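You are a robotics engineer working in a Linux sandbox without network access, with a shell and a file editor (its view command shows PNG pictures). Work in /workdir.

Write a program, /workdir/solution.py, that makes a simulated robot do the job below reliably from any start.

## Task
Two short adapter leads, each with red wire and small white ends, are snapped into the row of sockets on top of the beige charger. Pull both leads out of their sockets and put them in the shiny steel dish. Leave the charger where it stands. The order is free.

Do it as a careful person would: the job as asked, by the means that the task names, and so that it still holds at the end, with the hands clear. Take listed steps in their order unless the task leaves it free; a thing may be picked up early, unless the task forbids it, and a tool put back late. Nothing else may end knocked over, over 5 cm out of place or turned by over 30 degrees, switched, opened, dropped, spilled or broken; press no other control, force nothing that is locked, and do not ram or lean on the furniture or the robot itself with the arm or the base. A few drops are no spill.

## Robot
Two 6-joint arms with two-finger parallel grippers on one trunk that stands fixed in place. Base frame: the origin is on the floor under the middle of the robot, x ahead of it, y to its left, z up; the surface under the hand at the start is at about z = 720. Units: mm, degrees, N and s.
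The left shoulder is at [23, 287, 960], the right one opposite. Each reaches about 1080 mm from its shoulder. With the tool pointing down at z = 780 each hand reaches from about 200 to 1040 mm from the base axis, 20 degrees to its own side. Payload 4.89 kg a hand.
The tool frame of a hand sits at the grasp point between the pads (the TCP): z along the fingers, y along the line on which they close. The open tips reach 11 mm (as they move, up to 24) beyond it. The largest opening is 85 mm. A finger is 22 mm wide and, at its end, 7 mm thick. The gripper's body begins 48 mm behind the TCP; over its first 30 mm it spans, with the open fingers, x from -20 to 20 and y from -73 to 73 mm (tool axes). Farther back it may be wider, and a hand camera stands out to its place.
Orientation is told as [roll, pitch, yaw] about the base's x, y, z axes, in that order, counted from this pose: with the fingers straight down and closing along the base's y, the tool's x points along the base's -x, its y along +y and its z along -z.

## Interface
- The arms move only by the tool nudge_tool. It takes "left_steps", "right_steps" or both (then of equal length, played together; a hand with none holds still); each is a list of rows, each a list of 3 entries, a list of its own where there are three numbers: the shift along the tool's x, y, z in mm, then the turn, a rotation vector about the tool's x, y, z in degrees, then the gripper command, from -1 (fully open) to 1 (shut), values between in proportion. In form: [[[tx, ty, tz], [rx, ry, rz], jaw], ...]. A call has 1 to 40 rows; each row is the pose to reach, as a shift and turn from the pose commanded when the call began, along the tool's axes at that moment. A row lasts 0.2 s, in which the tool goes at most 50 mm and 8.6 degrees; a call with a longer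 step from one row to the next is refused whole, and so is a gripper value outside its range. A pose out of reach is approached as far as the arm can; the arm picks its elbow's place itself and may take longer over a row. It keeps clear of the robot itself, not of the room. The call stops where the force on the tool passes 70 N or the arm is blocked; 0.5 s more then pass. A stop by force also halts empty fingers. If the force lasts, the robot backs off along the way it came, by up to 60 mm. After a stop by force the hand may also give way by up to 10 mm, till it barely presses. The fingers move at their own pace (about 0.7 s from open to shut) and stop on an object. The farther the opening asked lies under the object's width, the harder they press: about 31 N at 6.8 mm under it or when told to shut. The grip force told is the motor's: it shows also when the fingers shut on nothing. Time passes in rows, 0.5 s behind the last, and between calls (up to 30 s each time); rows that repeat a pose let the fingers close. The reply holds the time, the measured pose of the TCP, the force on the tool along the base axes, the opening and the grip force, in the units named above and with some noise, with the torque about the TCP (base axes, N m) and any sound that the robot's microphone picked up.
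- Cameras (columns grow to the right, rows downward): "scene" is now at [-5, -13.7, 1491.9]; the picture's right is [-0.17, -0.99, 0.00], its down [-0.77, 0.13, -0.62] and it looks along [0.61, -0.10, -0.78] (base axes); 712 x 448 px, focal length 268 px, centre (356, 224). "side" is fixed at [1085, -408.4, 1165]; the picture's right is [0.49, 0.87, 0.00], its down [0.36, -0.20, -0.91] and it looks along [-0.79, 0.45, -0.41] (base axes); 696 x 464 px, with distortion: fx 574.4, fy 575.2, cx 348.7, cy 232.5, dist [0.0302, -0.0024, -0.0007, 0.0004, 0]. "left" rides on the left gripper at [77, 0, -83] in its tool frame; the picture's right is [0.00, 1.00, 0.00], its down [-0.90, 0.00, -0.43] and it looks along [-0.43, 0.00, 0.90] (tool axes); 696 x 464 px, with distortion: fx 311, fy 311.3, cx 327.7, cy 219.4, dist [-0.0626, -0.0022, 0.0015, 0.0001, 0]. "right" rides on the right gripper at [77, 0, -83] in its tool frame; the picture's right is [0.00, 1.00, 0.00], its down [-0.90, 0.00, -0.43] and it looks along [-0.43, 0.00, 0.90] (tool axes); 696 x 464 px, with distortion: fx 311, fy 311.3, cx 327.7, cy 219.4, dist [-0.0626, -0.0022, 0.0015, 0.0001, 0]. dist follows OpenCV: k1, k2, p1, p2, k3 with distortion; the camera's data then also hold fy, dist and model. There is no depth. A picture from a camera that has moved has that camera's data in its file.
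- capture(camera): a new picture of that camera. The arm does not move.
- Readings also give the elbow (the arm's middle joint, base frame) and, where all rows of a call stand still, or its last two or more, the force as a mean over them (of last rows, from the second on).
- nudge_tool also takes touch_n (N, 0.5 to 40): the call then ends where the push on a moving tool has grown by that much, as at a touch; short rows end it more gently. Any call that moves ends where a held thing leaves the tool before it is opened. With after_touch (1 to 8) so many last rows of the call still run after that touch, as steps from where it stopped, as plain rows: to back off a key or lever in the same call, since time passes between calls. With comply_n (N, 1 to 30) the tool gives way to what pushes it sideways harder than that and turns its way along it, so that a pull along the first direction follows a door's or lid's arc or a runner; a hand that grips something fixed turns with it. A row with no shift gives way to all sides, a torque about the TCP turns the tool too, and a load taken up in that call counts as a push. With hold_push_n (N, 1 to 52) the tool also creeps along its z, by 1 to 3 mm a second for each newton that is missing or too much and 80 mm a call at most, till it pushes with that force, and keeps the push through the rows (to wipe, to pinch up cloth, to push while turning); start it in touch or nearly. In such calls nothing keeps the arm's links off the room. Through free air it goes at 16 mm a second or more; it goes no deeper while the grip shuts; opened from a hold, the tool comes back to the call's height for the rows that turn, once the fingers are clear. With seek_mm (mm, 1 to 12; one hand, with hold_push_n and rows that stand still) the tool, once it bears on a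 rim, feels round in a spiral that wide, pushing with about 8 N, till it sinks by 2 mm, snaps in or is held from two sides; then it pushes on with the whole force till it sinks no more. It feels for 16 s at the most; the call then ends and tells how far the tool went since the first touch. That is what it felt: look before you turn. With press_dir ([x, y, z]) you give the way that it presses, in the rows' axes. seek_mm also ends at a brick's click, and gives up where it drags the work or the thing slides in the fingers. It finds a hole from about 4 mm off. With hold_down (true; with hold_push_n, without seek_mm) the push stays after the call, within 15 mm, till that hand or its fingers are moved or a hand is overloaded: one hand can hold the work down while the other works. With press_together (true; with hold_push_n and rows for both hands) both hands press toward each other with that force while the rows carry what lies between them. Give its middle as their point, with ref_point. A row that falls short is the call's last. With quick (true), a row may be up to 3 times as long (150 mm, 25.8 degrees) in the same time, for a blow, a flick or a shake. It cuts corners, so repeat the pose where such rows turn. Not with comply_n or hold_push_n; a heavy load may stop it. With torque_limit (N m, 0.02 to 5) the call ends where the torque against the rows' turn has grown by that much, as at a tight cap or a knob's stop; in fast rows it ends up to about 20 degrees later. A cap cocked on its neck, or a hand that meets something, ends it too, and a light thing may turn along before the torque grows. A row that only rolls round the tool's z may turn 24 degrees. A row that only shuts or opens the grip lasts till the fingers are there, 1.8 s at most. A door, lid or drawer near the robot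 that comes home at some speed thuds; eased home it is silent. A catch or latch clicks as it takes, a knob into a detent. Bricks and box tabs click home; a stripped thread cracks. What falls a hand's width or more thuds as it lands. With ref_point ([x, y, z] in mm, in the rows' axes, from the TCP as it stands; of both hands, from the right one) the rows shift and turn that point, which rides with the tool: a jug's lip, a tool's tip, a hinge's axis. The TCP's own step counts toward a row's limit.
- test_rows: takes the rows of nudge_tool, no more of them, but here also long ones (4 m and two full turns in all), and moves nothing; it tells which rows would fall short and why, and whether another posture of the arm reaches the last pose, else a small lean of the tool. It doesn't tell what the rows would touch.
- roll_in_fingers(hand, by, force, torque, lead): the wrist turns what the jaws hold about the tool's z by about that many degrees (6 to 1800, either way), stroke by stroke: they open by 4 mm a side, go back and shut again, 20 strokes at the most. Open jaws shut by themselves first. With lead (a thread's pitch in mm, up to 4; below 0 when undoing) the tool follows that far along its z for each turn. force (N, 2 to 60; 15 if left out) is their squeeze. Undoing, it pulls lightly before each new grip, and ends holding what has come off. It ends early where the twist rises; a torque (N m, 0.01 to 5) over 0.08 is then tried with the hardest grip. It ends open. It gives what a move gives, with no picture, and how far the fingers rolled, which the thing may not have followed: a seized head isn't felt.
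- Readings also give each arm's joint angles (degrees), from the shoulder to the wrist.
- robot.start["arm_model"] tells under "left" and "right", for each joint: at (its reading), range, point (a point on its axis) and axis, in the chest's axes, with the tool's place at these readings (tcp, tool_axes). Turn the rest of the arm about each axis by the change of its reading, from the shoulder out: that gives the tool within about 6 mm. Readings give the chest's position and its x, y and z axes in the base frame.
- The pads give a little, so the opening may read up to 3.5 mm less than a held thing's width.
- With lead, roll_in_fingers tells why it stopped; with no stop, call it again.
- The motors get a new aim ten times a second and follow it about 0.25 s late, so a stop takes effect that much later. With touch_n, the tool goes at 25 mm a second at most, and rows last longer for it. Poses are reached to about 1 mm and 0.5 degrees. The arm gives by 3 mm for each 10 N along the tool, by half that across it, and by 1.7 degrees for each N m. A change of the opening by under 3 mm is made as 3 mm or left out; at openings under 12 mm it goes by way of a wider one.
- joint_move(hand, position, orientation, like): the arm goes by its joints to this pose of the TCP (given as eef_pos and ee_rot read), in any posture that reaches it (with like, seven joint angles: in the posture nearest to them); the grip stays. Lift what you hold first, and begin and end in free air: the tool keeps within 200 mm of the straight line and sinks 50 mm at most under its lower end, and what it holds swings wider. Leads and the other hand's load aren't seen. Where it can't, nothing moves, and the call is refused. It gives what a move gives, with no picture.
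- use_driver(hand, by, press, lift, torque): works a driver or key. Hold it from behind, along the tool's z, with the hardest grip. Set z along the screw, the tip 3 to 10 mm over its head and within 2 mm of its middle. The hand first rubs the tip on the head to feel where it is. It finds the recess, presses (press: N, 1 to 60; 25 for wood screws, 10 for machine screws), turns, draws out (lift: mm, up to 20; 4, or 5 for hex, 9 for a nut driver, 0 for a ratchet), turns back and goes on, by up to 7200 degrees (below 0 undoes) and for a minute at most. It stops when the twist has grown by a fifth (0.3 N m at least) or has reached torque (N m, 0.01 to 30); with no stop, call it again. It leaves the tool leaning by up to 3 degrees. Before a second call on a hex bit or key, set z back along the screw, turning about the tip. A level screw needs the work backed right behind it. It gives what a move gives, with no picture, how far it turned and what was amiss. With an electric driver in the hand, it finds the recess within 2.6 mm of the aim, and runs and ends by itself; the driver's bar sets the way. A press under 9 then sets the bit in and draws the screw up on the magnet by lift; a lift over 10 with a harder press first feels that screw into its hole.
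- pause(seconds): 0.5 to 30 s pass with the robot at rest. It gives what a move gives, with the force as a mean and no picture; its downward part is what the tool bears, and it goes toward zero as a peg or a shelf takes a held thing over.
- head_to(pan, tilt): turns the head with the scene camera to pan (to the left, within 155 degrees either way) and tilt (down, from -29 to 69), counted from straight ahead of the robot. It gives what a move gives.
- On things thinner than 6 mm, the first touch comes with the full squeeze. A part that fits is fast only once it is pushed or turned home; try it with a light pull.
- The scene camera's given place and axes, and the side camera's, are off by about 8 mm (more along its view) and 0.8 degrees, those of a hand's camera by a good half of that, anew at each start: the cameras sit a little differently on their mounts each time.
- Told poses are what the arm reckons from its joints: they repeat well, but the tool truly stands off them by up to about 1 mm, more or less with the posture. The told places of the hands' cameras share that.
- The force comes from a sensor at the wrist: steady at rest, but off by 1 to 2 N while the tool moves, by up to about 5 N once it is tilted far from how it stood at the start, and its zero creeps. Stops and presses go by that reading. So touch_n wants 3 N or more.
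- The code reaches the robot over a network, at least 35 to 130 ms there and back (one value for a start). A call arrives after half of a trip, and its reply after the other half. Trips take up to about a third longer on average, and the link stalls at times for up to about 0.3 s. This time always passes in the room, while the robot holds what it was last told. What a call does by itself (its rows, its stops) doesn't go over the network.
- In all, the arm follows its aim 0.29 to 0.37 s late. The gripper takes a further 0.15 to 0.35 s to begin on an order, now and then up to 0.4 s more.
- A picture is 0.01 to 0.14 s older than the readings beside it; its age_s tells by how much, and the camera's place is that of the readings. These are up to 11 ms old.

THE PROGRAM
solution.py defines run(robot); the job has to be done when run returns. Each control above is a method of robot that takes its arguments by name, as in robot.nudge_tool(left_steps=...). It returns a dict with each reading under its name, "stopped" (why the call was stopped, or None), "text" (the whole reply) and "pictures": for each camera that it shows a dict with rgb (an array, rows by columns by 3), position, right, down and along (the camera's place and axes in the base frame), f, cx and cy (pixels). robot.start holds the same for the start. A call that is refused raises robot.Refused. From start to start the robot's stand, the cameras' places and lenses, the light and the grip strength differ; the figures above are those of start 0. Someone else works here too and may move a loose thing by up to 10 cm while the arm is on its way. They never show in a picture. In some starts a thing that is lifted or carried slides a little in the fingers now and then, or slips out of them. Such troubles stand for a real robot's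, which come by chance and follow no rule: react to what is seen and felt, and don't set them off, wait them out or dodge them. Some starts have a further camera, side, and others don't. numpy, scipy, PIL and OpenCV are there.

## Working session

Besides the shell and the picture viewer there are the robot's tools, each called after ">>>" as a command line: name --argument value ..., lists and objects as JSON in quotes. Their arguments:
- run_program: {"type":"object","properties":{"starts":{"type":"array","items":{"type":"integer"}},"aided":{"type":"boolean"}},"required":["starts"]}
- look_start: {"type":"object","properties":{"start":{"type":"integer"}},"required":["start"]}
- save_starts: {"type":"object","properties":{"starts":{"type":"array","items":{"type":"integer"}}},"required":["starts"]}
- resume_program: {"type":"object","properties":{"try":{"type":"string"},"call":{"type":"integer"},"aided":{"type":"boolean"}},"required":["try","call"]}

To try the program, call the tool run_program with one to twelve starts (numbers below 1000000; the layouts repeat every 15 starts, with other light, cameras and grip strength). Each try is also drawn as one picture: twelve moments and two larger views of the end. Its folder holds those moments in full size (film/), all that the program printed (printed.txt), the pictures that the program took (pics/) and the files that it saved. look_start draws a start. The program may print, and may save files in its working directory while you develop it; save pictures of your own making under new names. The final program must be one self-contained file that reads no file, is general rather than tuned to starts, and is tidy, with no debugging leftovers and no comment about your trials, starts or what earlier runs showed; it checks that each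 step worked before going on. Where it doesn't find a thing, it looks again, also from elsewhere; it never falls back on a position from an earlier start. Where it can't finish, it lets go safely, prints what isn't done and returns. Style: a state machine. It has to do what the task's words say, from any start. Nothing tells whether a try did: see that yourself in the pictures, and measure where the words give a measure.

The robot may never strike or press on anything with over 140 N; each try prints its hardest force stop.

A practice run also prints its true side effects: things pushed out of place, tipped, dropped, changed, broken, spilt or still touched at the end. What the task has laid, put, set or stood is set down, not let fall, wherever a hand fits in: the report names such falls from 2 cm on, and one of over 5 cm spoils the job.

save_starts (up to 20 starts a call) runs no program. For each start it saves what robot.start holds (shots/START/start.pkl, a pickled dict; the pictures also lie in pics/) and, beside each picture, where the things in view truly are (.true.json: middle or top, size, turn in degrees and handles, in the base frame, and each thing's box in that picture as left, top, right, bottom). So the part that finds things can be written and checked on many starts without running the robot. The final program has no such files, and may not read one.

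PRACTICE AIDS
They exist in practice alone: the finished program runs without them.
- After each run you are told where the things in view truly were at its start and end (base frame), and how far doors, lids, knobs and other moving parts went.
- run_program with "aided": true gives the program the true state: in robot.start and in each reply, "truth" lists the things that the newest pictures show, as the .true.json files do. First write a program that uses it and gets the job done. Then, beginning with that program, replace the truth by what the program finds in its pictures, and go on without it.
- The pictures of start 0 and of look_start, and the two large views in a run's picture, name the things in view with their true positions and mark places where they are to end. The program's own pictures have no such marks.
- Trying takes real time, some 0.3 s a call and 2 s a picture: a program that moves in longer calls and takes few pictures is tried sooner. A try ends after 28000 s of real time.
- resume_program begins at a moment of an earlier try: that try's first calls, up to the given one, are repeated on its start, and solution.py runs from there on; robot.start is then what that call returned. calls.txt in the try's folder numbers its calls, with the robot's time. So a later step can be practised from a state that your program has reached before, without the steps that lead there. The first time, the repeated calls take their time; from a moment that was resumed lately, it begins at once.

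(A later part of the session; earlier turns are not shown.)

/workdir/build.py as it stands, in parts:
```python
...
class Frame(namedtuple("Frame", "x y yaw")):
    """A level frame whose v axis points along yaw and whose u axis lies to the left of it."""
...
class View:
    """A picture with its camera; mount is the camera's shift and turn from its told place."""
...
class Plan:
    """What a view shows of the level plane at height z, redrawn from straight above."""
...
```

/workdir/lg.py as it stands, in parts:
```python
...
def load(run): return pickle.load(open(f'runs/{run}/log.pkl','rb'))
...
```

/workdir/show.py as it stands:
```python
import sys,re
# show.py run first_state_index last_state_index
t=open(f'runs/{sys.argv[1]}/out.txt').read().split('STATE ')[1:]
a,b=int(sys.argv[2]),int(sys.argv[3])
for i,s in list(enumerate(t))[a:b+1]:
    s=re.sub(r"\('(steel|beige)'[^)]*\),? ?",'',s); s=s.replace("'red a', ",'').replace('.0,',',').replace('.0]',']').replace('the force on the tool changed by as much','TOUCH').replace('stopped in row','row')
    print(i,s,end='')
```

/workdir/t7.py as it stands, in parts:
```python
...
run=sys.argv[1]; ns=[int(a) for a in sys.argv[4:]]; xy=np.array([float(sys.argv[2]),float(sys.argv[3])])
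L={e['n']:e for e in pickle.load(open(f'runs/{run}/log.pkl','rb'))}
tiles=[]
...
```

>>> run_program --starts '[12,13,14,15,16,17]' --aided true

```text
start 12: the program ran to its end; ended at 667 s after 374 calls; force stops 0; side effects: none; picture: runs/018_start12/film.png
truly, at the start (base frame, mm): red adapter lead middle [446.0, 89.0, 758.0], turned -90.0 degrees; steel parts dish middle [605.0, -185.0, 741.0], turned -90.0 degrees; red adapter lead middle [446.0, 147.0, 756.0], turned -90.0 degrees; green battery lead middle [674.0, 316.0, 728.0]; orange battery lead middle [681.0, 256.0, 728.0]; green battery plug middle [737.0, 308.0, 724.0], turned -105.0 degrees; green flight battery middle [601.0, 312.0, 733.0], turned -2.0 degrees; orange battery plug middle [744.0, 251.0, 724.0], turned -102.0 degrees; blue battery lead middle [673.0, 388.0, 728.0]; orange flight battery middle [601.0, 248.0, 733.0], turned 1.0 degrees; blue battery plug middle [737.0, 386.0, 724.0], turned -100.0 degrees; blue flight battery middle [601.0, 378.0, 733.0], turned 3.0 degrees; purple battery lead middle [681.0, 183.0, 728.0]; grey wash bowl middle [763.0, -235.0, 747.0], turned -90.0 degrees; purple flight battery middle [601.0, 182.0, 733.0], turned -4.0 degrees; purple battery plug middle [743.0, 172.0, 724.0], turned -107.0 degrees
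truly, at the end (base frame, mm): red adapter lead middle [446.0, 89.0, 758.0], turned -90.0 degrees; steel parts dish middle [605.0, -185.0, 741.0], turned -90.0 degrees; red adapter lead middle [534.0, -192.0, 755.0], turned -70.0 degrees; pliers middle [567.0, -482.0, 728.0], turned -85.0 degrees; sponge middle [585.0, 500.0, 736.0]; blue flight battery middle [601.0, 378.0, 733.0], turned 3.0 degrees; mug middle [585.0, 610.0, 767.0], turned 30.0 degrees; green flight battery middle [601.0, 312.0, 733.0], turned -2.0 degrees; lid middle [585.0, 730.0, 930.0], turned -90.0 degrees; cross screwdriver middle [655.0, -430.0, 735.0], turned -92.0 degrees; orange flight battery middle [601.0, 248.0, 733.0], turned 1.0 degrees; hex key middle [600.0, -330.0, 722.0], turned 0.0 degrees; blue battery lead middle [673.0, 388.0, 728.0]; nut driver middle [700.0, -435.0, 735.0], turned -87.0 degrees; six-port charger port one middle [455.0, 145.0, 746.0], slid to -0.0 (shut 0.0, open 0.0); green battery lead middle [674.0, 316.0, 728.0]
truly, parts that move: kitchen scale tare button slides from 0 (shut) to 2 (open) mm: -0 at the start, -0 to -0 on the way, -0 at the end; battery box catch turns from 0 (shut) to 90 (open) degrees: 0 at the start, 0 to 0 on the way, 0 at the end; six-port charger charge key slides from 0 (shut) to 2 (open) mm: -0 at the start, -0 to -0 on the way, -0 at the end; six-port charger port six slides from 0 (shut) to 0 (open) mm: -0 at the start, -0 to -0 on the way, -0 at the end; six-port charger port five slides from 0 (shut) to 0 (open) mm: -0 at the start, -0 to -0 on the way, -0 at the end; six-port charger power inlet slides from 0 (shut) to 0 (open) mm: -0 at the start, -0 to -0 on the way, -0 at the end; six-port charger store key slides from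 0 (shut) to 2 (open) mm: -0 at the start, -0 to -0 on the way, -0 at the end; six-port charger port three slides from 0 (shut) to 0 (open) mm: -0 at the start, -0 to -0 on the way, -0 at the end
SURV INSP COUN INSP STRA HOLD PULL CARR SEAR PICK SEAR PICK CARR SEAR PICK CARR COUN SEAR PICK INSP SEAR PICK INSP SEAR PICK INSP SEAR PICK INSP SEAR PICK INSP SEAR PICK INSP SEAR PICK INSP SEAR PICK INSP SEAR PICK INSP SEAR PICK INSP SEAR PICK INSP SEAR PICK INSP SEAR PICK INSP SEAR PICK INSP SEAR PICK INSP SEAR PICK INSP SEAR PICK INSP SEAR BACK 667.0
Not done: not both leads were seen in the dish; 1 still plugged in.

start 13: the program ran to its end; ended at 247 s after 127 calls; force stops 0; side effects: none; picture: runs/018_start13/film.png
truly, at the start (base frame, mm): red adapter lead middle [446.0, 89.0, 758.0], turned -90.0 degrees; steel parts dish middle [605.0, -185.0, 741.0], turned -90.0 degrees; red adapter lead middle [446.0, 147.0, 756.0], turned -90.0 degrees; blue battery lead middle [673.0, 388.0, 728.0]; battery box catch middle [777.0, -465.0, 799.0], turned to 0.0 degrees (shut 0.0, open 90.0); green battery lead middle [674.0, 316.0, 728.0]; blue battery plug middle [737.0, 386.0, 724.0], turned -100.0 degrees; green battery plug middle [737.0, 308.0, 724.0], turned -105.0 degrees; power supply plug middle [712.0, 441.0, 724.0], turned -164.0 degrees; blue flight battery middle [601.0, 378.0, 733.0], turned 3.0 degrees; green flight battery middle [601.0, 312.0, 733.0], turned -2.0 degrees; orange battery lead middle [681.0, 256.0, 728.0]; broken yellow propeller middle [791.0, 428.0, 723.0], turned -90.0 degrees; orange battery plug middle [744.0, 251.0, 724.0], turned -102.0 degrees; orange flight battery middle [601.0, 248.0, 733.0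], turned 1.0 degrees; cross screwdriver middle [655.0, -430.0, 735.0], turned -92.0 degrees
truly, at the end (base frame, mm): red adapter lead middle [600.0, -156.0, 737.0], turned -146.0 degrees; steel parts dish middle [605.0, -185.0, 741.0], turned -90.0 degrees; red adapter lead middle [581.0, -173.0, 738.0], turned 139.0 degrees; pliers middle [567.0, -482.0, 728.0], turned -85.0 degrees; sponge middle [585.0, 500.0, 736.0]; blue flight battery middle [601.0, 378.0, 733.0], turned 3.0 degrees; mug middle [585.0, 610.0, 767.0], turned 30.0 degrees; green flight battery middle [601.0, 312.0, 733.0], turned -2.0 degrees; cross screwdriver middle [655.0, -430.0, 735.0], turned -92.0 degrees; orange flight battery middle [601.0, 248.0, 733.0], turned 1.0 degrees; hex key middle [600.0, -330.0, 722.0], turned 0.0 degrees; blue battery lead middle [673.0, 388.0, 728.0]; nut driver middle [700.0, -435.0, 735.0], turned -87.0 degrees; green battery lead middle [674.0, 316.0, 728.0]; battery box catch middle [777.0, -465.0, 799.0], turned to 0.0 degrees (shut 0.0, open 90.0); water bottle middle [585.0, 730.0, 826.0], turned -90.0 degrees
truly, parts that move: battery box catch turns from 0 (shut) to 90 (open) degrees: 0 at the start, 0 to 0 on the way, 0 at the end; six-port charger store key slides from 0 (shut) to 2 (open) mm: -0 at the start, -0 to -0 on the way, -0 at the end; six-port charger charge key slides from 0 (shut) to 2 (open) mm: -0 at the start, -0 to -0 on the way, -0 at the end; six-port charger port two slides from 0 (shut) to 0 (open) mm: -0 at the start, -0 to -0 on the way, -0 at the end; six-port charger port three slides from 0 (shut) to 0 (open) mm: -0 at the start, -0 to -0 on the way, -0 at the end; six-port charger port one slides from 0 (shut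) to 0 (open) mm: -0 at the start, -0 to -0 on the way, -0 at the end; six-port charger port four slides from 0 (shut) to 0 (open) mm: -0 at the start, -0 to -0 on the way, -0 at the end; six-port charger port five slides from 0 (shut) to 0 (open) mm: -0 at the start, -0 to -0 on the way, -0 at the end
SURV INSP COUN INSP STRA INSP STRA HOLD PULL CARR COUN INSP STRA INSP STRA HOLD PULL CARR SEAR PICK CARR SET_ COUN BACK 246.7
Both leads lie in the steel dish.

start 14: the program ran to its end; ended at 447 s after 262 calls; force stops 0; side effects: none; picture: runs/018_start14/film.png
truly, at the start (base frame, mm): red adapter lead middle [446.0, 89.0, 758.0], turned -90.0 degrees; steel parts dish middle [605.0, -185.0, 741.0], turned -90.0 degrees; red adapter lead middle [446.0, 147.0, 756.0], turned -90.0 degrees; purple flight battery middle [601.0, 182.0, 733.0], turned -4.0 degrees; six-port charger charge key middle [485.0, 142.0, 746.0], slid to -0.0 (shut 0.0, open 2.0); orange flight battery middle [601.0, 248.0, 733.0], turned 1.0 degrees; six-port charger store key middle [485.0, 122.0, 746.0], slid to -0.0 (shut 0.0, open 2.0); kitchen scale tare button middle [581.0, -51.0, 739.0], slid to -0.0 (shut 0.0, open 2.0); six-port charger port three middle [455.0, 109.0, 746.0], slid to -0.0 (shut 0.0, open 0.0); green flight battery middle [601.0, 312.0, 733.0], turned -2.0 degrees; purple battery lead middle [681.0, 183.0, 728.0]; beige six-port charger middle [470.0, 100.0, 733.0], turned -90.0 degrees; six-port charger port five middle [455.0, 73.0, 746.0], slid to -0.0 (shut 0.0, open 0.0); orange battery lead middle [681.0, 256.0, 728.0]; six-port charger port six middle [455.0, 55.0, 746.0], slid to -0.0 (shut 0.0, open 0.0); green battery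 lead middle [674.0, 316.0, 728.0]
truly, at the end (base frame, mm): red adapter lead middle [591.0, -209.0, 737.0], turned 180.0 degrees; steel parts dish middle [605.0, -185.0, 741.0], turned -90.0 degrees; red adapter lead middle [612.0, -162.0, 742.0], turned 82.0 degrees; pliers middle [567.0, -482.0, 728.0], turned -85.0 degrees; sponge middle [585.0, 500.0, 736.0]; blue flight battery middle [601.0, 378.0, 733.0], turned 3.0 degrees; mug middle [585.0, 610.0, 767.0], turned 30.0 degrees; green flight battery middle [601.0, 312.0, 733.0], turned -2.0 degrees; lid middle [585.0, 730.0, 930.0], turned -90.0 degrees; cross screwdriver middle [655.0, -430.0, 735.0], turned -92.0 degrees; orange flight battery middle [601.0, 248.0, 733.0], turned 1.0 degrees; hex key middle [600.0, -330.0, 722.0], turned 0.0 degrees; blue battery lead middle [673.0, 388.0, 728.0]; nut driver middle [700.0, -435.0, 735.0], turned -87.0 degrees; green battery lead middle [674.0, 316.0, 728.0]; six-port charger port one middle [466.0, 142.0, 746.0], slid to -0.0 (shut 0.0, open 0.0)
truly, parts that move: six-port charger charge key slides from 0 (shut) to 2 (open) mm: -0 at the start, -0 to -0 on the way, -0 at the end; six-port charger store key slides from 0 (shut) to 2 (open) mm: -0 at the start, -0 to -0 on the way, -0 at the end; kitchen scale tare button slides from 0 (shut) to 2 (open) mm: -0 at the start, -0 to -0 on the way, -0 at the end; six-port charger port three slides from 0 (shut) to 0 (open) mm: -0 at the start, -0 to -0 on the way, -0 at the end; six-port charger port five slides from 0 (shut) to 0 (open) mm: -0 at the start, -0 to -0 on the way, -0 at the end; six-port charger port six slides from 0 (shut) to 0 (open) mm: -0 at the start, -0 to -0 on the way, -0 at the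 end; six-port charger power inlet slides from 0 (shut) to 0 (open) mm: -0 at the start, -0 to -0 on the way, -0 at the end; six-port charger port two slides from 0 (shut) to 0 (open) mm: -0 at the start, -0 to -0 on the way, -0 at the end
SURV INSP COUN INSP STRA HOLD PULL CARR SEAR PICK CARR SEAR PICK CARR SEAR PICK CARR SET_ COUN SEAR PICK INSP SEAR COUN INSP STRA HOLD PULL CARR SET_ COUN SEAR COUN BACK 446.8
Both leads lie in the steel dish.

start 15: the program ran to its end; ended at 306 s after 146 calls; force stops 0; side effects: none; picture: runs/018_start15/film.png
truly, at the start (base frame, mm): red adapter lead middle [396.0, 39.0, 758.0], turned -90.0 degrees; steel parts dish middle [555.0, -235.0, 741.0], turned -90.0 degrees; red adapter lead middle [396.0, 97.0, 756.0], turned -90.0 degrees; battery box catch middle [727.0, -515.0, 799.0], turned to 0.0 degrees (shut 0.0, open 90.0); purple battery lead middle [631.0, 133.0, 728.0]; orange battery lead middle [631.0, 206.0, 728.0]; orange battery plug middle [694.0, 201.0, 724.0], turned -102.0 degrees; purple battery plug middle [693.0, 122.0, 724.0], turned -107.0 degrees; grey wash bowl middle [713.0, -285.0, 747.0], turned -90.0 degrees; green battery plug middle [687.0, 258.0, 724.0], turned -105.0 degrees; green battery lead middle [624.0, 266.0, 728.0]; orange flight battery middle [551.0, 198.0, 733.0], turned 1.0 degrees; purple flight battery middle [551.0, 132.0, 733.0], turned -4.0 degrees; battery box lid middle [808.0, -517.0, 792.0], turned to -0.0 degrees (shut 0.0, open 105.0); cross screwdriver middle [605.0, -480.0, 735.0], turned -92.0 degrees; nut driver middle [650.0, -485.0, 735.0], turned -87.0 degrees
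truly, at the end (base frame, mm): red adapter lead middle [575.0, -248.0, 737.0], turned -147.0 degrees; steel parts dish middle [555.0, -235.0, 741.0], turned -90.0 degrees; red adapter lead middle [541.0, -212.0, 738.0], turned 97.0 degrees; pliers middle [517.0, -532.0, 728.0], turned -85.0 degrees; lid middle [535.0, 680.0, 930.0], turned -90.0 degrees; sponge middle [535.0, 450.0, 736.0]; mug middle [535.0, 560.0, 767.0], turned 30.0 degrees; blue flight battery middle [551.0, 328.0, 733.0], turned 3.0 degrees; cross screwdriver middle [605.0, -480.0, 735.0], turned -92.0 degrees; hex key middle [550.0, -380.0, 722.0], turned 0.0 degrees; green flight battery middle [551.0, 262.0, 733.0], turned -2.0 degrees; water bottle middle [535.0, 680.0, 826.0], turned -90.0 degrees; nut driver middle [650.0, -485.0, 735.0], turned -87.0 degrees; battery box catch middle [727.0, -515.0, 799.0], turned to 0.0 degrees (shut 0.0, open 90.0); blue battery lead middle [623.0, 338.0, 728.0]; power supply plug middle [662.0, 391.0, 724.0], turned -164.0 degrees
truly, parts that move: battery box catch turns from 0 (shut) to 90 (open) degrees: 0 at the start, 0 to 0 on the way, 0 at the end; battery box lid turns from 0 (shut) to 105 (open) degrees: -0 at the start, -0 to -0 on the way, -0 at the end; battery checker socket slides from 0 (shut) to 0 (open) mm: -0 at the start, -0 to -0 on the way, -0 at the end; six-port charger store key slides from 0 (shut) to 2 (open) mm: -0 at the start, -0 to -0 on the way, -0 at the end; six-port charger port five slides from 0 (shut) to 0 (open) mm: -0 at the start, -0 to -0 on the way, -0 at the end; six-port charger port three slides from 0 (shut) to 0 (open) mm: -0 at the start, -0 to -0 on the way, -0 at the end; six-port charger port six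 slides from 0 (shut) to 0 (open) mm: -0 at the start, -0 to -0 on the way, -0 at the end; six-port charger charge key slides from 0 (shut) to 2 (open) mm: -0 at the start, -0 to -0 on the way, -0 at the end
SURV INSP COUN INSP STRA HOLD PULL CARR SEAR PICK CARR SET_ COUN INSP STRA HOLD PULL CARR SEAR PICK CARR SET_ COUN BACK 305.6
Both leads lie in the steel dish.

start 16: the program ran to its end; ended at 324 s after 168 calls; force stops 0; side effects: none; picture: runs/018_start16/film.png
truly, at the start (base frame, mm): red adapter lead middle [446.0, 139.0, 758.0], turned -90.0 degrees; steel parts dish middle [605.0, -135.0, 741.0], turned -90.0 degrees; red adapter lead middle [446.0, 197.0, 756.0], turned -90.0 degrees; green flight battery middle [601.0, 362.0, 733.0], turned -2.0 degrees; orange flight battery middle [601.0, 298.0, 733.0], turned 1.0 degrees; blue flight battery middle [601.0, 428.0, 733.0], turned 3.0 degrees; purple flight battery middle [601.0, 232.0, 733.0], turned -4.0 degrees; green battery lead middle [674.0, 366.0, 728.0]; kitchen scale tare button middle [581.0, -1.0, 739.0], slid to -0.0 (shut 0.0, open 2.0); blue battery lead middle [673.0, 438.0, 728.0]; orange battery lead middle [681.0, 306.0, 728.0]; sponge middle [585.0, 550.0, 736.0]; purple battery lead middle [681.0, 233.0, 728.0]; beige six-port charger middle [470.0, 150.0, 733.0], turned -90.0 degrees; green battery plug middle [737.0, 358.0, 724.0], turned -105.0 degrees; hex key middle [600.0, -280.0, 722.0], turned 0.0 degrees
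truly, at the end (base frame, mm): red adapter lead middle [590.0, -137.0, 737.0], turned -180.0 degrees; steel parts dish middle [605.0, -135.0, 741.0], turned -90.0 degrees; red adapter lead middle [614.0, -118.0, 737.0], turned -31.0 degrees; pliers middle [567.0, -432.0, 728.0], turned -85.0 degrees; blue flight battery middle [601.0, 428.0, 733.0], turned 3.0 degrees; green flight battery middle [601.0, 362.0, 733.0], turned -2.0 degrees; sponge middle [585.0, 550.0, 736.0]; orange flight battery middle [601.0, 298.0, 733.0], turned 1.0 degrees; mug middle [585.0, 660.0, 767.0], turned 30.0 degrees; blue battery lead middle [673.0, 438.0, 728.0]; purple flight battery middle [601.0, 232.0, 733.0], turned -4.0 degrees; blue lens cloth middle [558.0, -852.0, 881.0], its own corners [[457.0, -772.0, 882.0], [476.0, -948.0, 881.0], [653.0, -930.0, 882.0], [634.0, -754.0, 881.0]], 100% lying open; cross screwdriver middle [655.0, -380.0, 735.0], turned -92.0 degrees; green battery lead middle [674.0, 366.0, 728.0]; six-port charger port four middle [456.0, 141.0, 746.0], slid to -0.0 (shut 0.0, open 0.0); nut driver middle [700.0, -385.0, 735.0], turned -87.0 degrees
truly, parts that move: kitchen scale tare button slides from 0 (shut) to 2 (open) mm: -0 at the start, -0 to -0 on the way, -0 at the end; six-port charger power inlet slides from 0 (shut) to 0 (open) mm: -0 at the start, -0 to -0 on the way, -0 at the end; six-port charger port three slides from 0 (shut) to 0 (open) mm: -0 at the start, -0 to -0 on the way, -0 at the end; six-port charger port two slides from 0 (shut) to 0 (open) mm: -0 at the start, -0 to -0 on the way, -0 at the end; six-port charger port five slides from 0 (shut) to 0 (open) mm: -0 at the start, -0 to -0 on the way, -0 at the end; six-port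 charger port six slides from 0 (shut) to 0 (open) mm: -0 at the start, -0 to -0 on the way, -0 at the end; six-port charger store key slides from 0 (shut) to 2 (open) mm: -0 at the start, -0 to -0 on the way, -0 at the end; six-port charger charge key slides from 0 (shut) to 2 (open) mm: -0 at the start, -0 to -0 on the way, -0 at the end
SURV INSP COUN INSP STRA HOLD PULL BACK INSP COUN INSP STRA HOLD PULL CARR BACK INSP COUN SEAR PICK CARR SET_ COUN INSP STRA HOLD PULL CARR SET_ BACK INSP COUN BACK 324.2
Both leads lie in the steel dish.

start 17: the program ran to its end; ended at 563 s after 330 calls; force stops 0; side effects: red adapter lead was let fall 4 cm into its place; picture: runs/018_start17/film.png
truly, at the start (base frame, mm): red adapter lead middle [446.0, 89.0, 758.0], turned -90.0 degrees; steel parts dish middle [605.0, -185.0, 741.0], turned -90.0 degrees; red adapter lead middle [446.0, 147.0, 756.0], turned -90.0 degrees; purple flight battery middle [601.0, 182.0, 733.0], turned -4.0 degrees; orange flight battery middle [601.0, 248.0, 733.0], turned 1.0 degrees; beige six-port charger middle [470.0, 100.0, 733.0], turned -90.0 degrees; green flight battery middle [601.0, 312.0, 733.0], turned -2.0 degrees; purple battery lead middle [681.0, 183.0, 728.0]; six-port charger power inlet middle [470.0, 42.0, 732.0], slid to -0.0 (shut 0.0, open 0.0); orange battery lead middle [681.0, 256.0, 728.0]; blue flight battery middle [601.0, 378.0, 733.0], turned 3.0 degrees; green battery lead middle [674.0, 316.0, 728.0]; kitchen scale tare button middle [581.0, -51.0, 739.0], slid to -0.0 (shut 0.0, open 2.0); purple battery plug middle [743.0, 172.0, 724.0], turned -107.0 degrees; orange battery plug middle [744.0, 251.0, 724.0], turned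 -102.0 degrees; blue battery lead middle [673.0, 388.0, 728.0]
truly, at the end (base frame, mm): red adapter lead middle [615.0, -153.0, 737.0], turned -147.0 degrees; steel parts dish middle [605.0, -185.0, 741.0], turned -90.0 degrees; red adapter lead middle [605.0, -82.0, 732.0], turned 45.0 degrees; pliers middle [567.0, -482.0, 728.0], turned -85.0 degrees; sponge middle [585.0, 500.0, 736.0]; blue flight battery middle [601.0, 378.0, 733.0], turned 3.0 degrees; mug middle [585.0, 610.0, 767.0], turned 30.0 degrees; green flight battery middle [601.0, 312.0, 733.0], turned -2.0 degrees; cross screwdriver middle [655.0, -430.0, 735.0], turned -92.0 degrees; orange flight battery middle [601.0, 248.0, 733.0], turned 1.0 degrees; blue battery lead middle [673.0, 388.0, 728.0]; hex key middle [600.0, -330.0, 722.0], turned 0.0 degrees; nut driver middle [700.0, -435.0, 735.0], turned -87.0 degrees; six-port charger port one middle [455.0, 145.0, 746.0], slid to -0.0 (shut 0.0, open 0.0); green battery lead middle [674.0, 316.0, 728.0]; six-port charger charge key middle [485.0, 142.0, 746.0], slid to -0.0 (shut 0.0, open 2.0)
truly, parts that move: six-port charger power inlet slides from 0 (shut) to 0 (open) mm: -0 at the start, -0 to -0 on the way, -0 at the end; kitchen scale tare button slides from 0 (shut) to 2 (open) mm: -0 at the start, -0 to -0 on the way, -0 at the end; six-port charger store key slides from 0 (shut) to 2 (open) mm: -0 at the start, -0 to -0 on the way, -0 at the end; six-port charger charge key slides from 0 (shut) to 2 (open) mm: -0 at the start, -0 to -0 on the way, -0 at the end; six-port charger port three slides from 0 (shut) to 0 (open) mm: -0 at the start, -0 to -0 on the way, -0 at the end; six-port charger port two slides from 0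 (shut) to 0 (open) mm: -0 at the start, -0 to -0 on the way, -0 at the end; six-port charger port five slides from 0 (shut) to 0 (open) mm: -0 at the start, -0 to -0 on the way, -0 at the end; six-port charger port six slides from 0 (shut) to 0 (open) mm: -0 at the start, -0 to -0 on the way, -0 at the end
SURV INSP COUN INSP STRA HOLD PULL CARR SEAR PICK CARR COUN SEAR PICK SEAR COUN INSP STRA HOLD PULL CARR SEAR PICK CARR SET_ COUN SEAR PICK SEAR COUN SEAR PICK SEAR COUN SEAR PICK SEAR PICK SEAR COUN BACK 563.0
Not done: not both leads were seen in the dish; 0 still plugged in.
```

```bash
cd /workdir && python show.py 018_start12 14 19 | cut -c1-150; cat > raw.py <<'EOF'
import pickle,sys,numpy as np,cv2
from build import *
# raw.py half  run:n:x:y:z ...
half=float(sys.argv[1]); tiles=[]; cache={}
for a in sys.argv[2:]:
    run,n,x,y,z=a.split(':')
    if run not in cache: cache[run]={e['n']:e for e in pickle.load(open(f'runs/{run}/log.pkl','rb'))}
    e=cache[run][int(n)]; v=View(e['pic'],e['mounts'].get(e['cam']))
    p=Plan(v,Frame(float(x),float(y),0),float(z),half,half,half/140)
    t=np.clip(p.rgb,0,255).astype(np.uint8)[::-1,::-1].copy(); cv2.putText(t,f"{run[4:]} {n}",(3,15),0,0.5,(255,255,0)); tiles.append(t)
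while len(tiles)%4 and len(tiles)>4: tiles.append(tiles[0]*0)
cv2.imwrite('v/raw.png',np.vstack([np.hstack(tiles[i:i+4]) for i in range(0,len(tiles),4)])[...,::-1])
EOF
```

```text
14 PICK_UP left charger [470.9, 100.8, 0.1] dish [ 605.5 -183. ] plugged [-9] cand [ 494.63693694 -168.57927928]
  87 t=176.2 left [560.3, -168.4, 824.6] [-0.2, 0.1, 0.3] F=[0.4, -0.8, 0.2] w=85.1 
  CAP 88 left [([446, 89, 758], -90, 0), ([492, -163, 724], -50, 88), ]
  89 t=178.8 left [482.3, -161, 815] [0.1, 0, -41.2] F=[0.3, -0.3, -0.1] w=22.1 
  90 t=180.8 left [482.4, -161, 815] [0, 0, -41.1] F=[0.3, -0.3, -0.1] w=22.1 
  91 t=185.8 left [482.6, -161.3, 756.1] [0, 0, -41.1] F=[0.8, -0.3, 0.4] w=22.1 
  92 t=189.7 left [482.3, -161.4, 743.7] [0, 0, -41.1] F=[-0.2, 0, 1.3] w=22.1 row 17 (left hand): the force on the tool changed by as muc
  93 t=190.9 left [482.3, -161.5, 744.7] [0, 0, -41.1] F=[0.1, 0.2, 0.4] w=22.1 
  94 t=193.5 left [482.3, -161.5, 744.7] [0, 0, -41.1] F=[0.4, 0.3, 0.3] w=4.8 
  95 t=195.1 left [482.4, -161.3, 768.5] [0, 0, -41.1] F=[0.7, -0.1, -1.3] w=4.8 
15 CARRY left charger [470.9, 100.8, 0.1] dish [ 605.5 -183. ] plugged [-9] cand [ 494.63693694 -168.57927928]
  CAP 96 scene [([446, 89, 758], -90, 0), ([493, -163, 748], -42, 90), ]
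  97 t=196.9 left [482.3, -183.1, 768.5] [0, 0, -41.1] F=[0.7, 0, 0.2] w=4.8 
  98 t=198.8 left [482.2, -183, 793.3] [0, 0, -41.1] F=[1.4, -0.5, 0.2] w=4.8 
  99 t=200.7 left [587.9, -182.9, 794.2] [0.2, 0.3, -1.1] F=[0.9, 0.4, -0.2] w=0.0 row 6 (left hand): the held thing left the tool; the comman
The lead slipped out of the fingers.
  100 t=203.0 left [587.8, -182.9, 794.3] [0.2, 0.2, -1.2] F=[0.7, -0.3, 0.4] w=22.1 
16 COUNT left charger [470.9, 100.8, 0.1] dish [ 605.5 -183. ] plugged [-9] cand [ 494.63693694 -168.57927928]
  101 t=204.4 left [588.2, -182.9, 845.3] [0.2, 0.2, -1.2] F=[1.3, -0.5, -0.7] w=22.1 
  102 t=206.4 left [625.5, -182.2, 844.5] [-0.2, 0, 0.1] F=[0.3, -0.1, 0.8] w=85.1 
  CAP 103 left [([446, 89, 758], -90, 0), ([534, -192, 755], -68, 95)]
0 in the dish, 1 still plugged in.
17 SEARCH left charger [470.9, 100.8, 0.1] dish [ 605.5 -183. ] plugged [-9] cand [ 494.63693694 -168.57927928]
  104 t=207.9 left [625.8, -183.1, 869.7] [-0.2, 0, 0.1] F=[0.6, -0.3, -0.5] w=85.1 
  105 t=209.1 left [613, -183.1, 870.3] [0.2, 0.2, 0.1] F=[0.4, -0.2, -0.1] w=85.1 
  CAP 106 left [([446, 89, 758], -90, 0), ([534, -192, 755], -68, 95)]
18 PICK_UP left charger [470.9, 100.8, 0.1] dish [ 605.5 -183. ] plugged [-9] cand [ 531.13188406 -195.6173913 ]
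  107 t=211.2 left [596.1, -195.4, 825.4] [0.1, -0.3, 0.1] F=[0.6, -0.6, 0.9] w=85.1 
  CAP 108 left [([446, 89, 758], -90, 0), ([534, -192, 755], -68, 95)]
  109 t=213.6 left [531.8, -190.1, 815] [-0.3, 0.1, 3.3] F=[0.7, -0.7, 0.4] w=22.1 
  110 t=215.6 left [531.8, -190.1, 815] [-0.3, 0.1, 3.3] F=[0.8, -0.7, 0.4] w=22.1 
  111 t=218.7 left [531.5, -190.2, 785.9] [-0.3, 0.1, 3.3] F=[-0.4, 0.4, 0.8] w=22.1 row 12 (left hand): the force on the tool changed by as muc
The fingers missed the lead.
  112 t=220.6 left [531.5, -190.2, 786] [-0.3, 0.1, 3.3] F=[-0.4, 0.2, 0.7] w=22.1 
19 INSPECT left charger [470.9, 100.8, 0.1] dish [ 605.5 -183. ] plugged [-9] cand [ 531.13188406 -195.6173913 ]
  113 t=222.4 left [531.6, -190.4, 899.5] [-0.3, 0.1, 3.3] F=[-0.1, -0.9, -0.6] w=22.1 
  114 t=225.2 left [494.4, 100.4, 901] [0.2, 0, 0.3] F=[0.3, -0.6, 0.1] w=85.1 
  115 t=226.7 left [495.4, 101, 815.8] [-0.1, 0.1, 0.4] F=[1.3, -0.4, 0.8] w=85.1 
  CAP 116 left [([446, 89, 758], -90, 0), ([534, -192, 755], -68, 95), ]
```

```bash
cd /workdir && python show.py 018_start17 9 14 | cut -c1-150 | grep -v "w=85"; echo; python show.py 018_start14 16 21 | cut -c1-150 | grep -v "w=85" | head -40; grep -A8 "STATE COUNT" runs/018_start14/out.txt | grep -E "CAP|in the dish" | cut -c1-30 | paste -s
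```

```text
9 PICK_UP left charger [471.1, 100.6, 0.2] dish [ 605.5 -184.5] plugged [-9] cand [646.46397433 -39.86213904]
  CAP 56 left [([446, 89, 758], -90, 0), ([636, -45, 741], -4, 84)]
  57 t=116.0 left [625.3, -44.5, 815.2] [-0.2, -0.2, 26.8] F=[0.2, -0.1, -0.2] w=22.1 
  58 t=118.1 left [625.3, -44.4, 815.1] [-0.1, -0.1, 26.8] F=[0.1, -0.2, -0.3] w=22.1 
  59 t=122.8 left [625.8, -44.4, 761.6] [-0.1, -0.1, 26.8] F=[-0.1, 0.1, 1] w=22.1 row 21 (left hand): the force on the tool changed by as muc
  60 t=124.0 left [625.8, -44.6, 762.5] [-0.1, -0.1, 26.8] F=[0, 0.2, -0.3] w=22.1 
  61 t=126.6 left [625.8, -44.6, 762.5] [-0.1, -0.1, 26.8] F=[-0.1, 0.1, -0.3] w=4.8 
  62 t=128.0 left [625.7, -44.4, 775.9] [-0.1, -0.1, 26.8] F=[-0.5, 0, -0.6] w=4.8 
10 CARRY left charger [471.1, 100.6, 0.2] dish [ 605.5 -184.5] plugged [-9] cand [646.46397433 -39.86213904]
  CAP 63 scene [([446, 89, 758], -90, 0), ([636, -46, 755], 29, 90), ]
  64 t=130.0 left [625.2, -44.2, 793.9] [-0.1, -0.1, 26.8] F=[-0.1, -0.2, -0.1] w=4.8 
  65 t=132.0 left [598.4, -150.1, 793.7] [0, 0.1, 6.7] F=[-0.1, 0.3, -0.4] w=0.0 row 7 (left hand): the held thing left the tool; the comman
The lead slipped out of the fingers.
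  66 t=134.6 left [598.4, -149.9, 793.6] [0, 0.1, 6.7] F=[0, 0.1, 0] w=22.1 
11 COUNT left charger [471.1, 100.6, 0.2] dish [ 605.5 -184.5] plugged [-9] cand [646.46397433 -39.86213904]
  67 t=136.0 left [598.4, -150.3, 845.5] [0, 0.1, 6.7] F=[0.1, -0.3, -0.2] w=22.1 
  CAP 69 left [([446, 89, 758], -90, 0), ([605, -82, 732], 45, 91)]
0 in the dish, 1 still plugged in.
12 SEARCH left charger [471.1, 100.6, 0.2] dish [ 605.5 -184.5] plugged [-9] cand [646.46397433 -39.86213904]
  CAP 72 left [([446, 89, 758], -90, 0), ([605, -82, 732], 45, 91)]
13 PICK_UP left charger [471.1, 100.6, 0.2] dish [ 605.5 -184.5] plugged [-9] cand [612.97647059 -79.52352941]
  CAP 74 left [([446, 89, 758], -90, 0), ([605, -82, 732], 45, 91)]
  CAP 76 left [([446, 89, 758], -90, 0), ([605, -82, 732], 45, 91), ]
  CAP 78 left [([446, 89, 758], -90, 0), ([605, -82, 732], 45, 91), ]
14 SEARCH left charger [471.1, 100.6, 0.2] dish [ 605.5 -184.5] plugged [-9] cand [612.97647059 -79.52352941]
  CAP 81 left [([446, 89, 758], -90, 0), ([605, -82, 732], 45, 91)]
  CAP 83 left [([446, 89, 758], -90, 0), ([605, -82, 732], 45, 91), ]
  CAP 85 left [([446, 89, 758], -90, 0), ([605, -82, 732], 45, 91), ]
  CAP 87 left [([446, 89, 758], -90, 0), ([605, -82, 732], 45, 91)]
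  CAP 89 left [([446, 89, 758], -90, 0), ([605, -82, 732], 45, 91)]
  CAP 93 left [([446, 89, 758], -90, 0), ([605, -82, 732], 45, 91), ]
  CAP 97 left [([446, 89, 758], -90, 0), ([605, -82, 732], 45, 91), ]
  CAP 101 left [([446, 89, 758], -90, 0), ([605, -82, 732], 45, 91), ]
  CAP 103 left [([446, 89, 758], -90, 0), ([605, -82, 732], 45, 91), ]
The lost lead is not in sight.

16 CARRY left charger [471.2, 100.9, -0] dish [ 605.5 -183. ] plugged [-9] cand [479.74382758 131.6062007 ]
  CAP 97 scene [([451, 82, 758], -90, 0), ([473, 134, 767], 73, 158), ]
  98 t=197.9 left [465.6, 136.7, 796.2] [0.2, -0.3, -8.2] F=[-0.2, -0.4, -0.1] w=7.1 
  99 t=199.5 left [396.6, 137.1, 796.1] [-0.2, 0.3, -0.4] F=[0.7, -0.3, 0.1] w=7.1 
  100 t=201.2 left [397.2, 136.3, 767.8] [-0.2, 0.2, -0.4] F=[-0.1, -0.2, 0.3] w=7.1 
  101 t=203.5 left [397.7, 11.4, 767.9] [0, -0.3, 0.1] F=[0.1, -0.3, 0.2] w=6.9 
  102 t=206.6 left [483.3, -182.8, 767.6] [0.1, 0.2, 0.1] F=[0, 0, 0] w=6.9 
  103 t=208.2 left [482.3, -182.8, 794] [0.1, 0.2, 0.1] F=[0.1, -0.2, -0.6] w=6.9 
  104 t=210.3 left [590, -183, 794.6] [-0.3, -0.3, 0.1] F=[-0.1, -0.1, 0.1] w=6.9 
17 SET_DOWN left charger [471.2, 100.9, -0] dish [ 605.5 -183. ] plugged [-9] cand [479.74382758 131.6062007 ]
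  CAP 105 left [([451, 82, 758], -90, 0), ([598, -184, 777], 82, 158), ]
  106 t=212.2 left [606.1, -160, 794.2] [-0.3, -0.3, 0.1] F=[-0.2, -0.4, -0.3] w=6.9 
  107 t=213.9 left [605.1, -161.4, 767.8] [-0.2, -0.2, 0.1] F=[-0.5, -0.5, 0.6] w=6.9 
  108 t=216.8 left [605.2, -161.3, 759.2] [-0.3, -0.3, 0.1] F=[0.1, 0.1, 0.8] w=6.9 row 11 (left hand): the force on the tool changed by as muc
  109 t=219.1 left [605.2, -161.3, 759.2] [-0.3, -0.2, 0.1] F=[0.3, -0.2, 0.4] w=26.0 
  110 t=220.7 left [605.2, -161.4, 799.3] [-0.3, -0.2, 0.1] F=[-0.4, -0.3, -0.2] w=26.0 
18 COUNT left charger [471.2, 100.9, -0] dish [ 605.5 -184.5] plugged [-9] cand [479.74382758 131.6062007 ]
  111 t=222.0 left [605.3, -161.6, 845] [-0.3, -0.3, 0.1] F=[0.1, -0.5, -0.3] w=26.0 
  CAP 113 left [([451, 82, 758], -90, 0), ([612, -162, 742], 82, 164)]
0 in the dish, 1 still plugged in.
19 SEARCH left charger [471.2, 100.9, -0] dish [ 605.5 -181.5] plugged [-9] cand [479.74382758 131.6062007 ]
  CAP 116 left [([451, 82, 758], -90, 0), ([612, -162, 742], 82, 164)]
  CAP 118 left [([451, 82, 758], -90, 0), ([612, -162, 742], 82, 164), ]
  CAP 120 left [([451, 82, 758], -90, 0), ([612, -162, 742], 82, 164), ]
  CAP 122 left [([451, 82, 758], -90, 0), ([612, -162, 742], 82, 164)]
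  CAP 124 left [([451, 82, 758], -90, 0), ([612, -162, 742], 82, 164)]
  CAP 128 left [([451, 82, 758], -90, 0), ([612, -162, 742], 82, 164), ]
  CAP 132 left [([451, 82, 758], -90, 0), ([612, -162, 742], 82, 164), ]
  CAP 136 left [([451, 82, 758], -90, 0), ([612, -162, 742], 82, 164), ]
20 PICK_UP left charger [471.2, 100.9, -0] dish [ 605.5 -181.5] plugged [-9] cand [465.66551245  82.84964163]
  CAP 138 left [([451, 82, 758], -90, 0), ([612, -162, 742], 82, 164), ]
  139 t=254.2 left [440.6, 71.4, 814.9] [-0.3, 0.1, 65.6] F=[0.1, -0.1, 0] w=21.6 
  140 t=256.1 left [440.7, 71.4, 814.9] [-0.3, 0.1, 65.6] F=[0.2, 0, 0.2] w=21.6 
  141 t=259.1 left [440.6, 71, 782.7] [-0.3, 0.1, 65.6] F=[0.2, -0.1, 0.2] w=21.6 
  142 t=262.9 left [440.3, 71, 771] [-0.3, 0, 65.6] F=[-0.3, 0.3, 1.9] w=21.6 row 16 (left hand): the force on the tool changed by as muc
  143 t=264.0 left [440.2, 71.1, 772] [-0.3, 0.1, 65.6] F=[0, -0.1, 0] w=21.6 
  144 t=266.2 left [440.3, 71, 772] [-0.3, 0.1, 65.6] F=[0, -0.1, 0.1] w=0.0 
The fingers missed the lead.
  145 t=268.5 left [440.3, 71, 772] [-0.3, 0.1, 65.6] F=[0, -0.1, 0.1] w=22.1 
21 INSPECT left charger [471.2, 100.9, -0] dish [ 605.5 -181.5] plugged [-9] cand [465.66551245  82.84964163]
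  CAP 16 left [('red a', [446.	0 in the dish, 2 still plugged	  CAP 113 left [('red a', [451	0 in the dish, 1 still plugged	  CAP 116 left [('red a', [451	  CAP 177 left [('red a', [456	1 in the dish, 1 still plugged	  CAP 225 right [('red a', [59	1 in the dish, 0 still plugged	  CAP 228 right [('red a', [59	  CAP 260 right [('red a', [59	2 in the dish, 0 still plugged
```

```bash
cd /workdir && python raw.py 35 018_start12:103:534:-192:755 018_start12:106:534:-192:755 018_start12:108:534:-192:755 018_start17:72:605:-82:732 018_start17:74:605:-82:732 018_start17:76:605:-82:732 018_start17:78:605:-82:732 018_start14:113:612:-162:740 018_start14:177:612:-162:740 018_start14:225:605:-175:740 018_start14:260:605:-175:740 018_start14:138:460:82:755; python show.py 018_start14 8 15 | cut -c1-150 | grep -v "w=85" | grep -E "CAP|force|SEAR|PICK|CARR|slip|w=[0-9]\.[0-9] $" | cut -c1-135
```

```text
8 SEARCH left charger [471.2, 100.9, -0] dish [ 605.5 -183. ] plugged [-9] cand None
  CAP 52 left [([446, 89, 758], -90, 0), ([474, 70, 749], 53, 84), ]
9 PICK_UP left charger [471.2, 100.9, -0] dish [ 605.5 -183. ] plugged [-9] cand [472.81076188  78.05084761]
  CAP 54 left [([446, 89, 758], -90, 0), ([474, 70, 749], 53, 84), ]
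  58 t=117.6 left [468.9, 62.4, 771.3] [-0.1, -0.2, 83.8] F=[-0.2, -0.3, 0.7] w=22.1 row 14 (left hand): the force on the tool changed 
  60 t=121.3 left [468.9, 62.2, 772.4] [-0.2, -0.2, 83.8] F=[0.2, -0.3, -0.2] w=4.8 
  61 t=122.6 left [468.4, 63.5, 784.9] [-0.2, -0.2, 83.8] F=[-0.2, 0.1, -0.2] w=4.8 
10 CARRY left charger [471.2, 100.9, -0] dish [ 605.5 -183. ] plugged [-9] cand [472.81076188  78.05084761]
  CAP 62 scene [([446, 89, 758], -90, 0), ([475, 71, 763], 68, 87), ]
  63 t=124.1 left [468.6, 63.5, 796.7] [-0.2, -0.2, 83.8] F=[0, -0.3, -0.1] w=4.8 
The lead slipped out of the fingers.
11 SEARCH left charger [471.2, 100.9, -0] dish [ 605.5 -183. ] plugged [-9] cand [472.81076188  78.05084761]
  CAP 68 left [([446, 89, 758], -90, 0), ([429, 71, 728], -10, 164), ]
12 PICK_UP left charger [471.2, 100.9, -0] dish [ 605.5 -183. ] plugged [-9] cand [429.74444444  65.88888889]
  CAP 70 left [([446, 89, 758], -90, 0), ([429, 71, 728], -10, 164), ]
  74 t=148.2 left [419.2, 82.8, 744.1] [0, 0.1, -16.8] F=[-0.1, 0.1, 0.6] w=21.6 row 16 (left hand): the force on the tool changed by a
13 CARRY left charger [471.2, 100.9, -0] dish [ 605.5 -183. ] plugged [-9] cand [429.74444444  65.88888889]
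The lead slipped out of the fingers.
14 SEARCH left charger [471.2, 100.9, -0] dish [ 605.5 -183. ] plugged [-9] cand [429.74444444  65.88888889]
  CAP 87 left [([451, 82, 758], -90, 0), ([474, 135, 753], 71, 135), ]
15 PICK_UP left charger [471.2, 100.9, -0] dish [ 605.5 -183. ] plugged [-9] cand [479.74382758 131.6062007 ]
  CAP 89 left [([451, 82, 758], -90, 0), ([474, 135, 753], 71, 135), ]
  93 t=191.7 left [465.8, 136.5, 771.1] [0.1, -0.3, -8.2] F=[0.1, -0.3, 1.1] w=22.1 row 14 (left hand): the force on the tool changed b
  95 t=195.1 left [465.6, 136.7, 772.4] [0.2, -0.3, -8.2] F=[0.1, -0.1, 0.1] w=7.1 
  96 t=196.3 left [464.7, 136.4, 784.8] [0.2, -0.3, -8.2] F=[0, -0.2, -0.4] w=7.1 
```

View /workdir/v/raw.png

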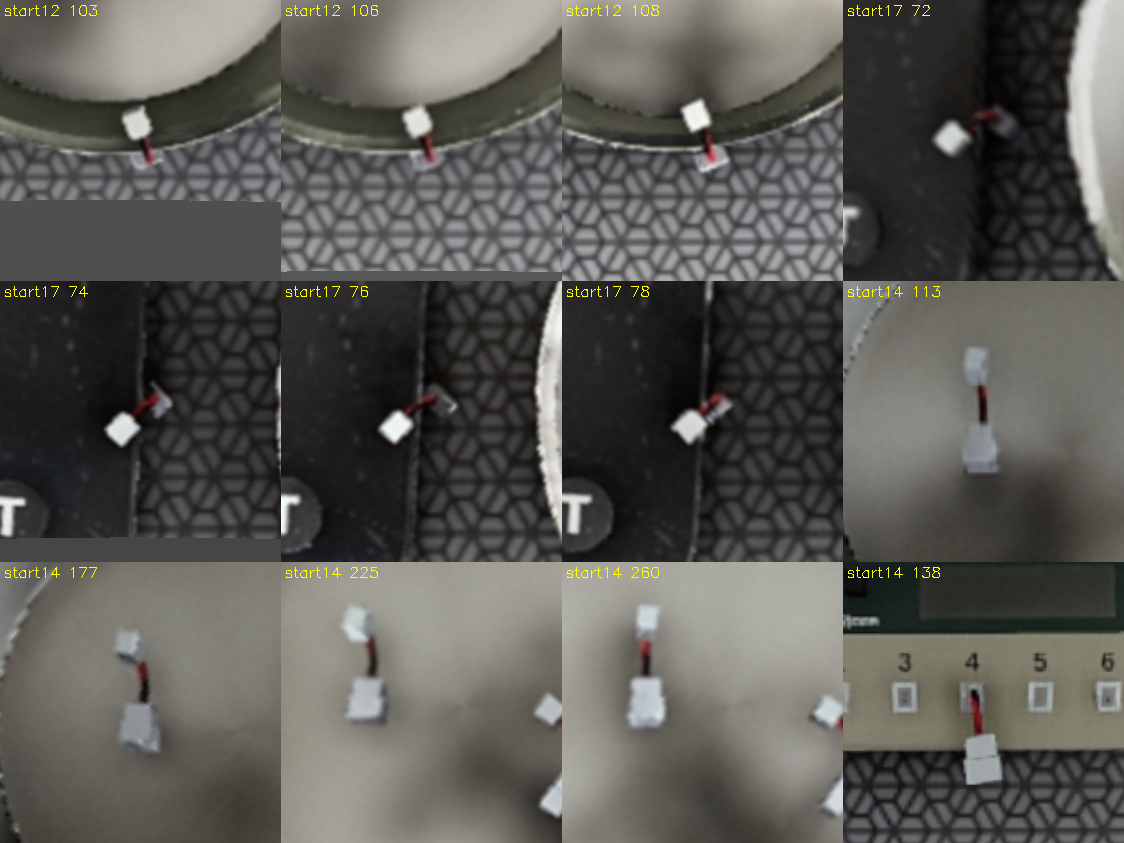

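```bash
cd /workdir && python show.py 018_start14 10 13 | cut -c1-150;  grep -o "'beige', [^)]*" runs/018_start14/out.txt | uniq -c; python raw.py 45 018_start14:68:435:78:724 018_start14:70:435:78:724 018_start14:87:460:110:750 018_start14:89:460:110:750
```

```text
10 CARRY left charger [471.2, 100.9, -0] dish [ 605.5 -183. ] plugged [-9] cand [472.81076188  78.05084761]
  CAP 62 scene [([446, 89, 758], -90, 0), ([475, 71, 763], 68, 87), ]
  63 t=124.1 left [468.6, 63.5, 796.7] [-0.2, -0.2, 83.8] F=[0, -0.3, -0.1] w=4.8 
  64 t=127.1 left [398.3, 63.6, 796] [-0.3, 0, 0.2] F=[-0.1, -0.2, -0.1] w=0.0 row 13 (left hand): the held thing left the tool; the comma
The lead slipped out of the fingers.
  65 t=129.6 left [398.3, 63.6, 796] [-0.3, 0, 0.2] F=[0.1, -0.2, -0.2] w=22.1 
11 SEARCH left charger [471.2, 100.9, -0] dish [ 605.5 -183. ] plugged [-9] cand [472.81076188  78.05084761]
  66 t=131.0 left [398.1, 63.6, 870] [-0.3, 0, 0.2] F=[-0.3, 0.2, -0.2] w=22.1 
  67 t=132.8 left [423.2, 63.7, 869.9] [0.1, 0.2, 0.2] F=[-0.3, -0.4, -0.2] w=85.1 
  CAP 68 left [([446, 89, 758], -90, 0), ([429, 71, 728], -10, 164), ]
12 PICK_UP left charger [471.2, 100.9, -0] dish [ 605.5 -183. ] plugged [-9] cand [429.74444444  65.88888889]
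  69 t=135.1 left [495, 65.4, 824.6] [-0.1, -0.2, -0.3] F=[0.1, 0, -0.3] w=85.1 
  CAP 70 left [([446, 89, 758], -90, 0), ([429, 71, 728], -10, 164), ]
  71 t=137.6 left [419.2, 82.3, 815.4] [0, 0.1, -16.8] F=[0.1, -0.4, -0.1] w=21.6 
  72 t=139.5 left [419.2, 82.4, 815.4] [0, 0.1, -16.8] F=[0.1, -0.4, 0] w=21.6 
  73 t=144.3 left [419.1, 82.6, 756.1] [0, 0.1, -16.8] F=[-0.1, -0.3, 0.4] w=21.6 
  74 t=148.2 left [419.2, 82.8, 744.1] [0, 0.1, -16.8] F=[-0.1, 0.1, 0.6] w=21.6 row 16 (left hand): the force on the tool changed by as muc
  75 t=149.2 left [419.1, 82.8, 744.8] [0, 0.1, -16.8] F=[0, 0.3, 0.1] w=21.6 
  76 t=151.5 left [419.1, 82.8, 744.9] [0, 0.1, -16.8] F=[0, 0, 0.2] w=11.3 
  77 t=153.0 left [419, 82.6, 768] [0, 0.1, -16.8] F=[0, -0.3, -0.2] w=11.3 
13 CARRY left charger [471.2, 100.9, -0] dish [ 605.5 -183. ] plugged [-9] cand [429.74444444  65.88888889]
  78 t=154.2 left [418.7, 82.8, 815.5] [0, 0.1, -16.8] F=[0, -0.4, -0.3] w=11.3 
  79 t=157.9 left [459.9, 120.6, 815] [0, 0.1, 79.7] F=[0.1, -0.3, 0] w=11.3 
  80 t=166.0 left [460.1, 120.6, 778.8] [0, 0.1, 80.1] F=[-0.1, -0.3, 0] w=11.3 
  81 t=168.3 left [460, 120.8, 772.2] [0, 0.1, 80.1] F=[-0.2, -0.4, 0.2] w=11.3 row 9 (left hand): TOUCH
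  82 t=170.6 left [460, 120.8, 772.2] [0, 0.1, 80.1] F=[0, -0.1, 0.1] w=26.0 
  83 t=172.5 left [460, 120.3, 811.9] [0, 0.1, 80.1] F=[0.1, -0.4, -0.2] w=26.0 
The lead slipped out of the fingers.
  84 t=174.6 left [460, 120.3, 811.8] [0, 0.1, 80.1] F=[0.3, -0.2, -0.5] w=22.1 
     14 'beige', [470.0, 100.0, 733.0], -90.0, 0
     10 'beige', [475.0, 93.0, 733.0], -90.0, 0
     25 'beige', [481.0, 97.0, 733.0], -90.0, 0
```

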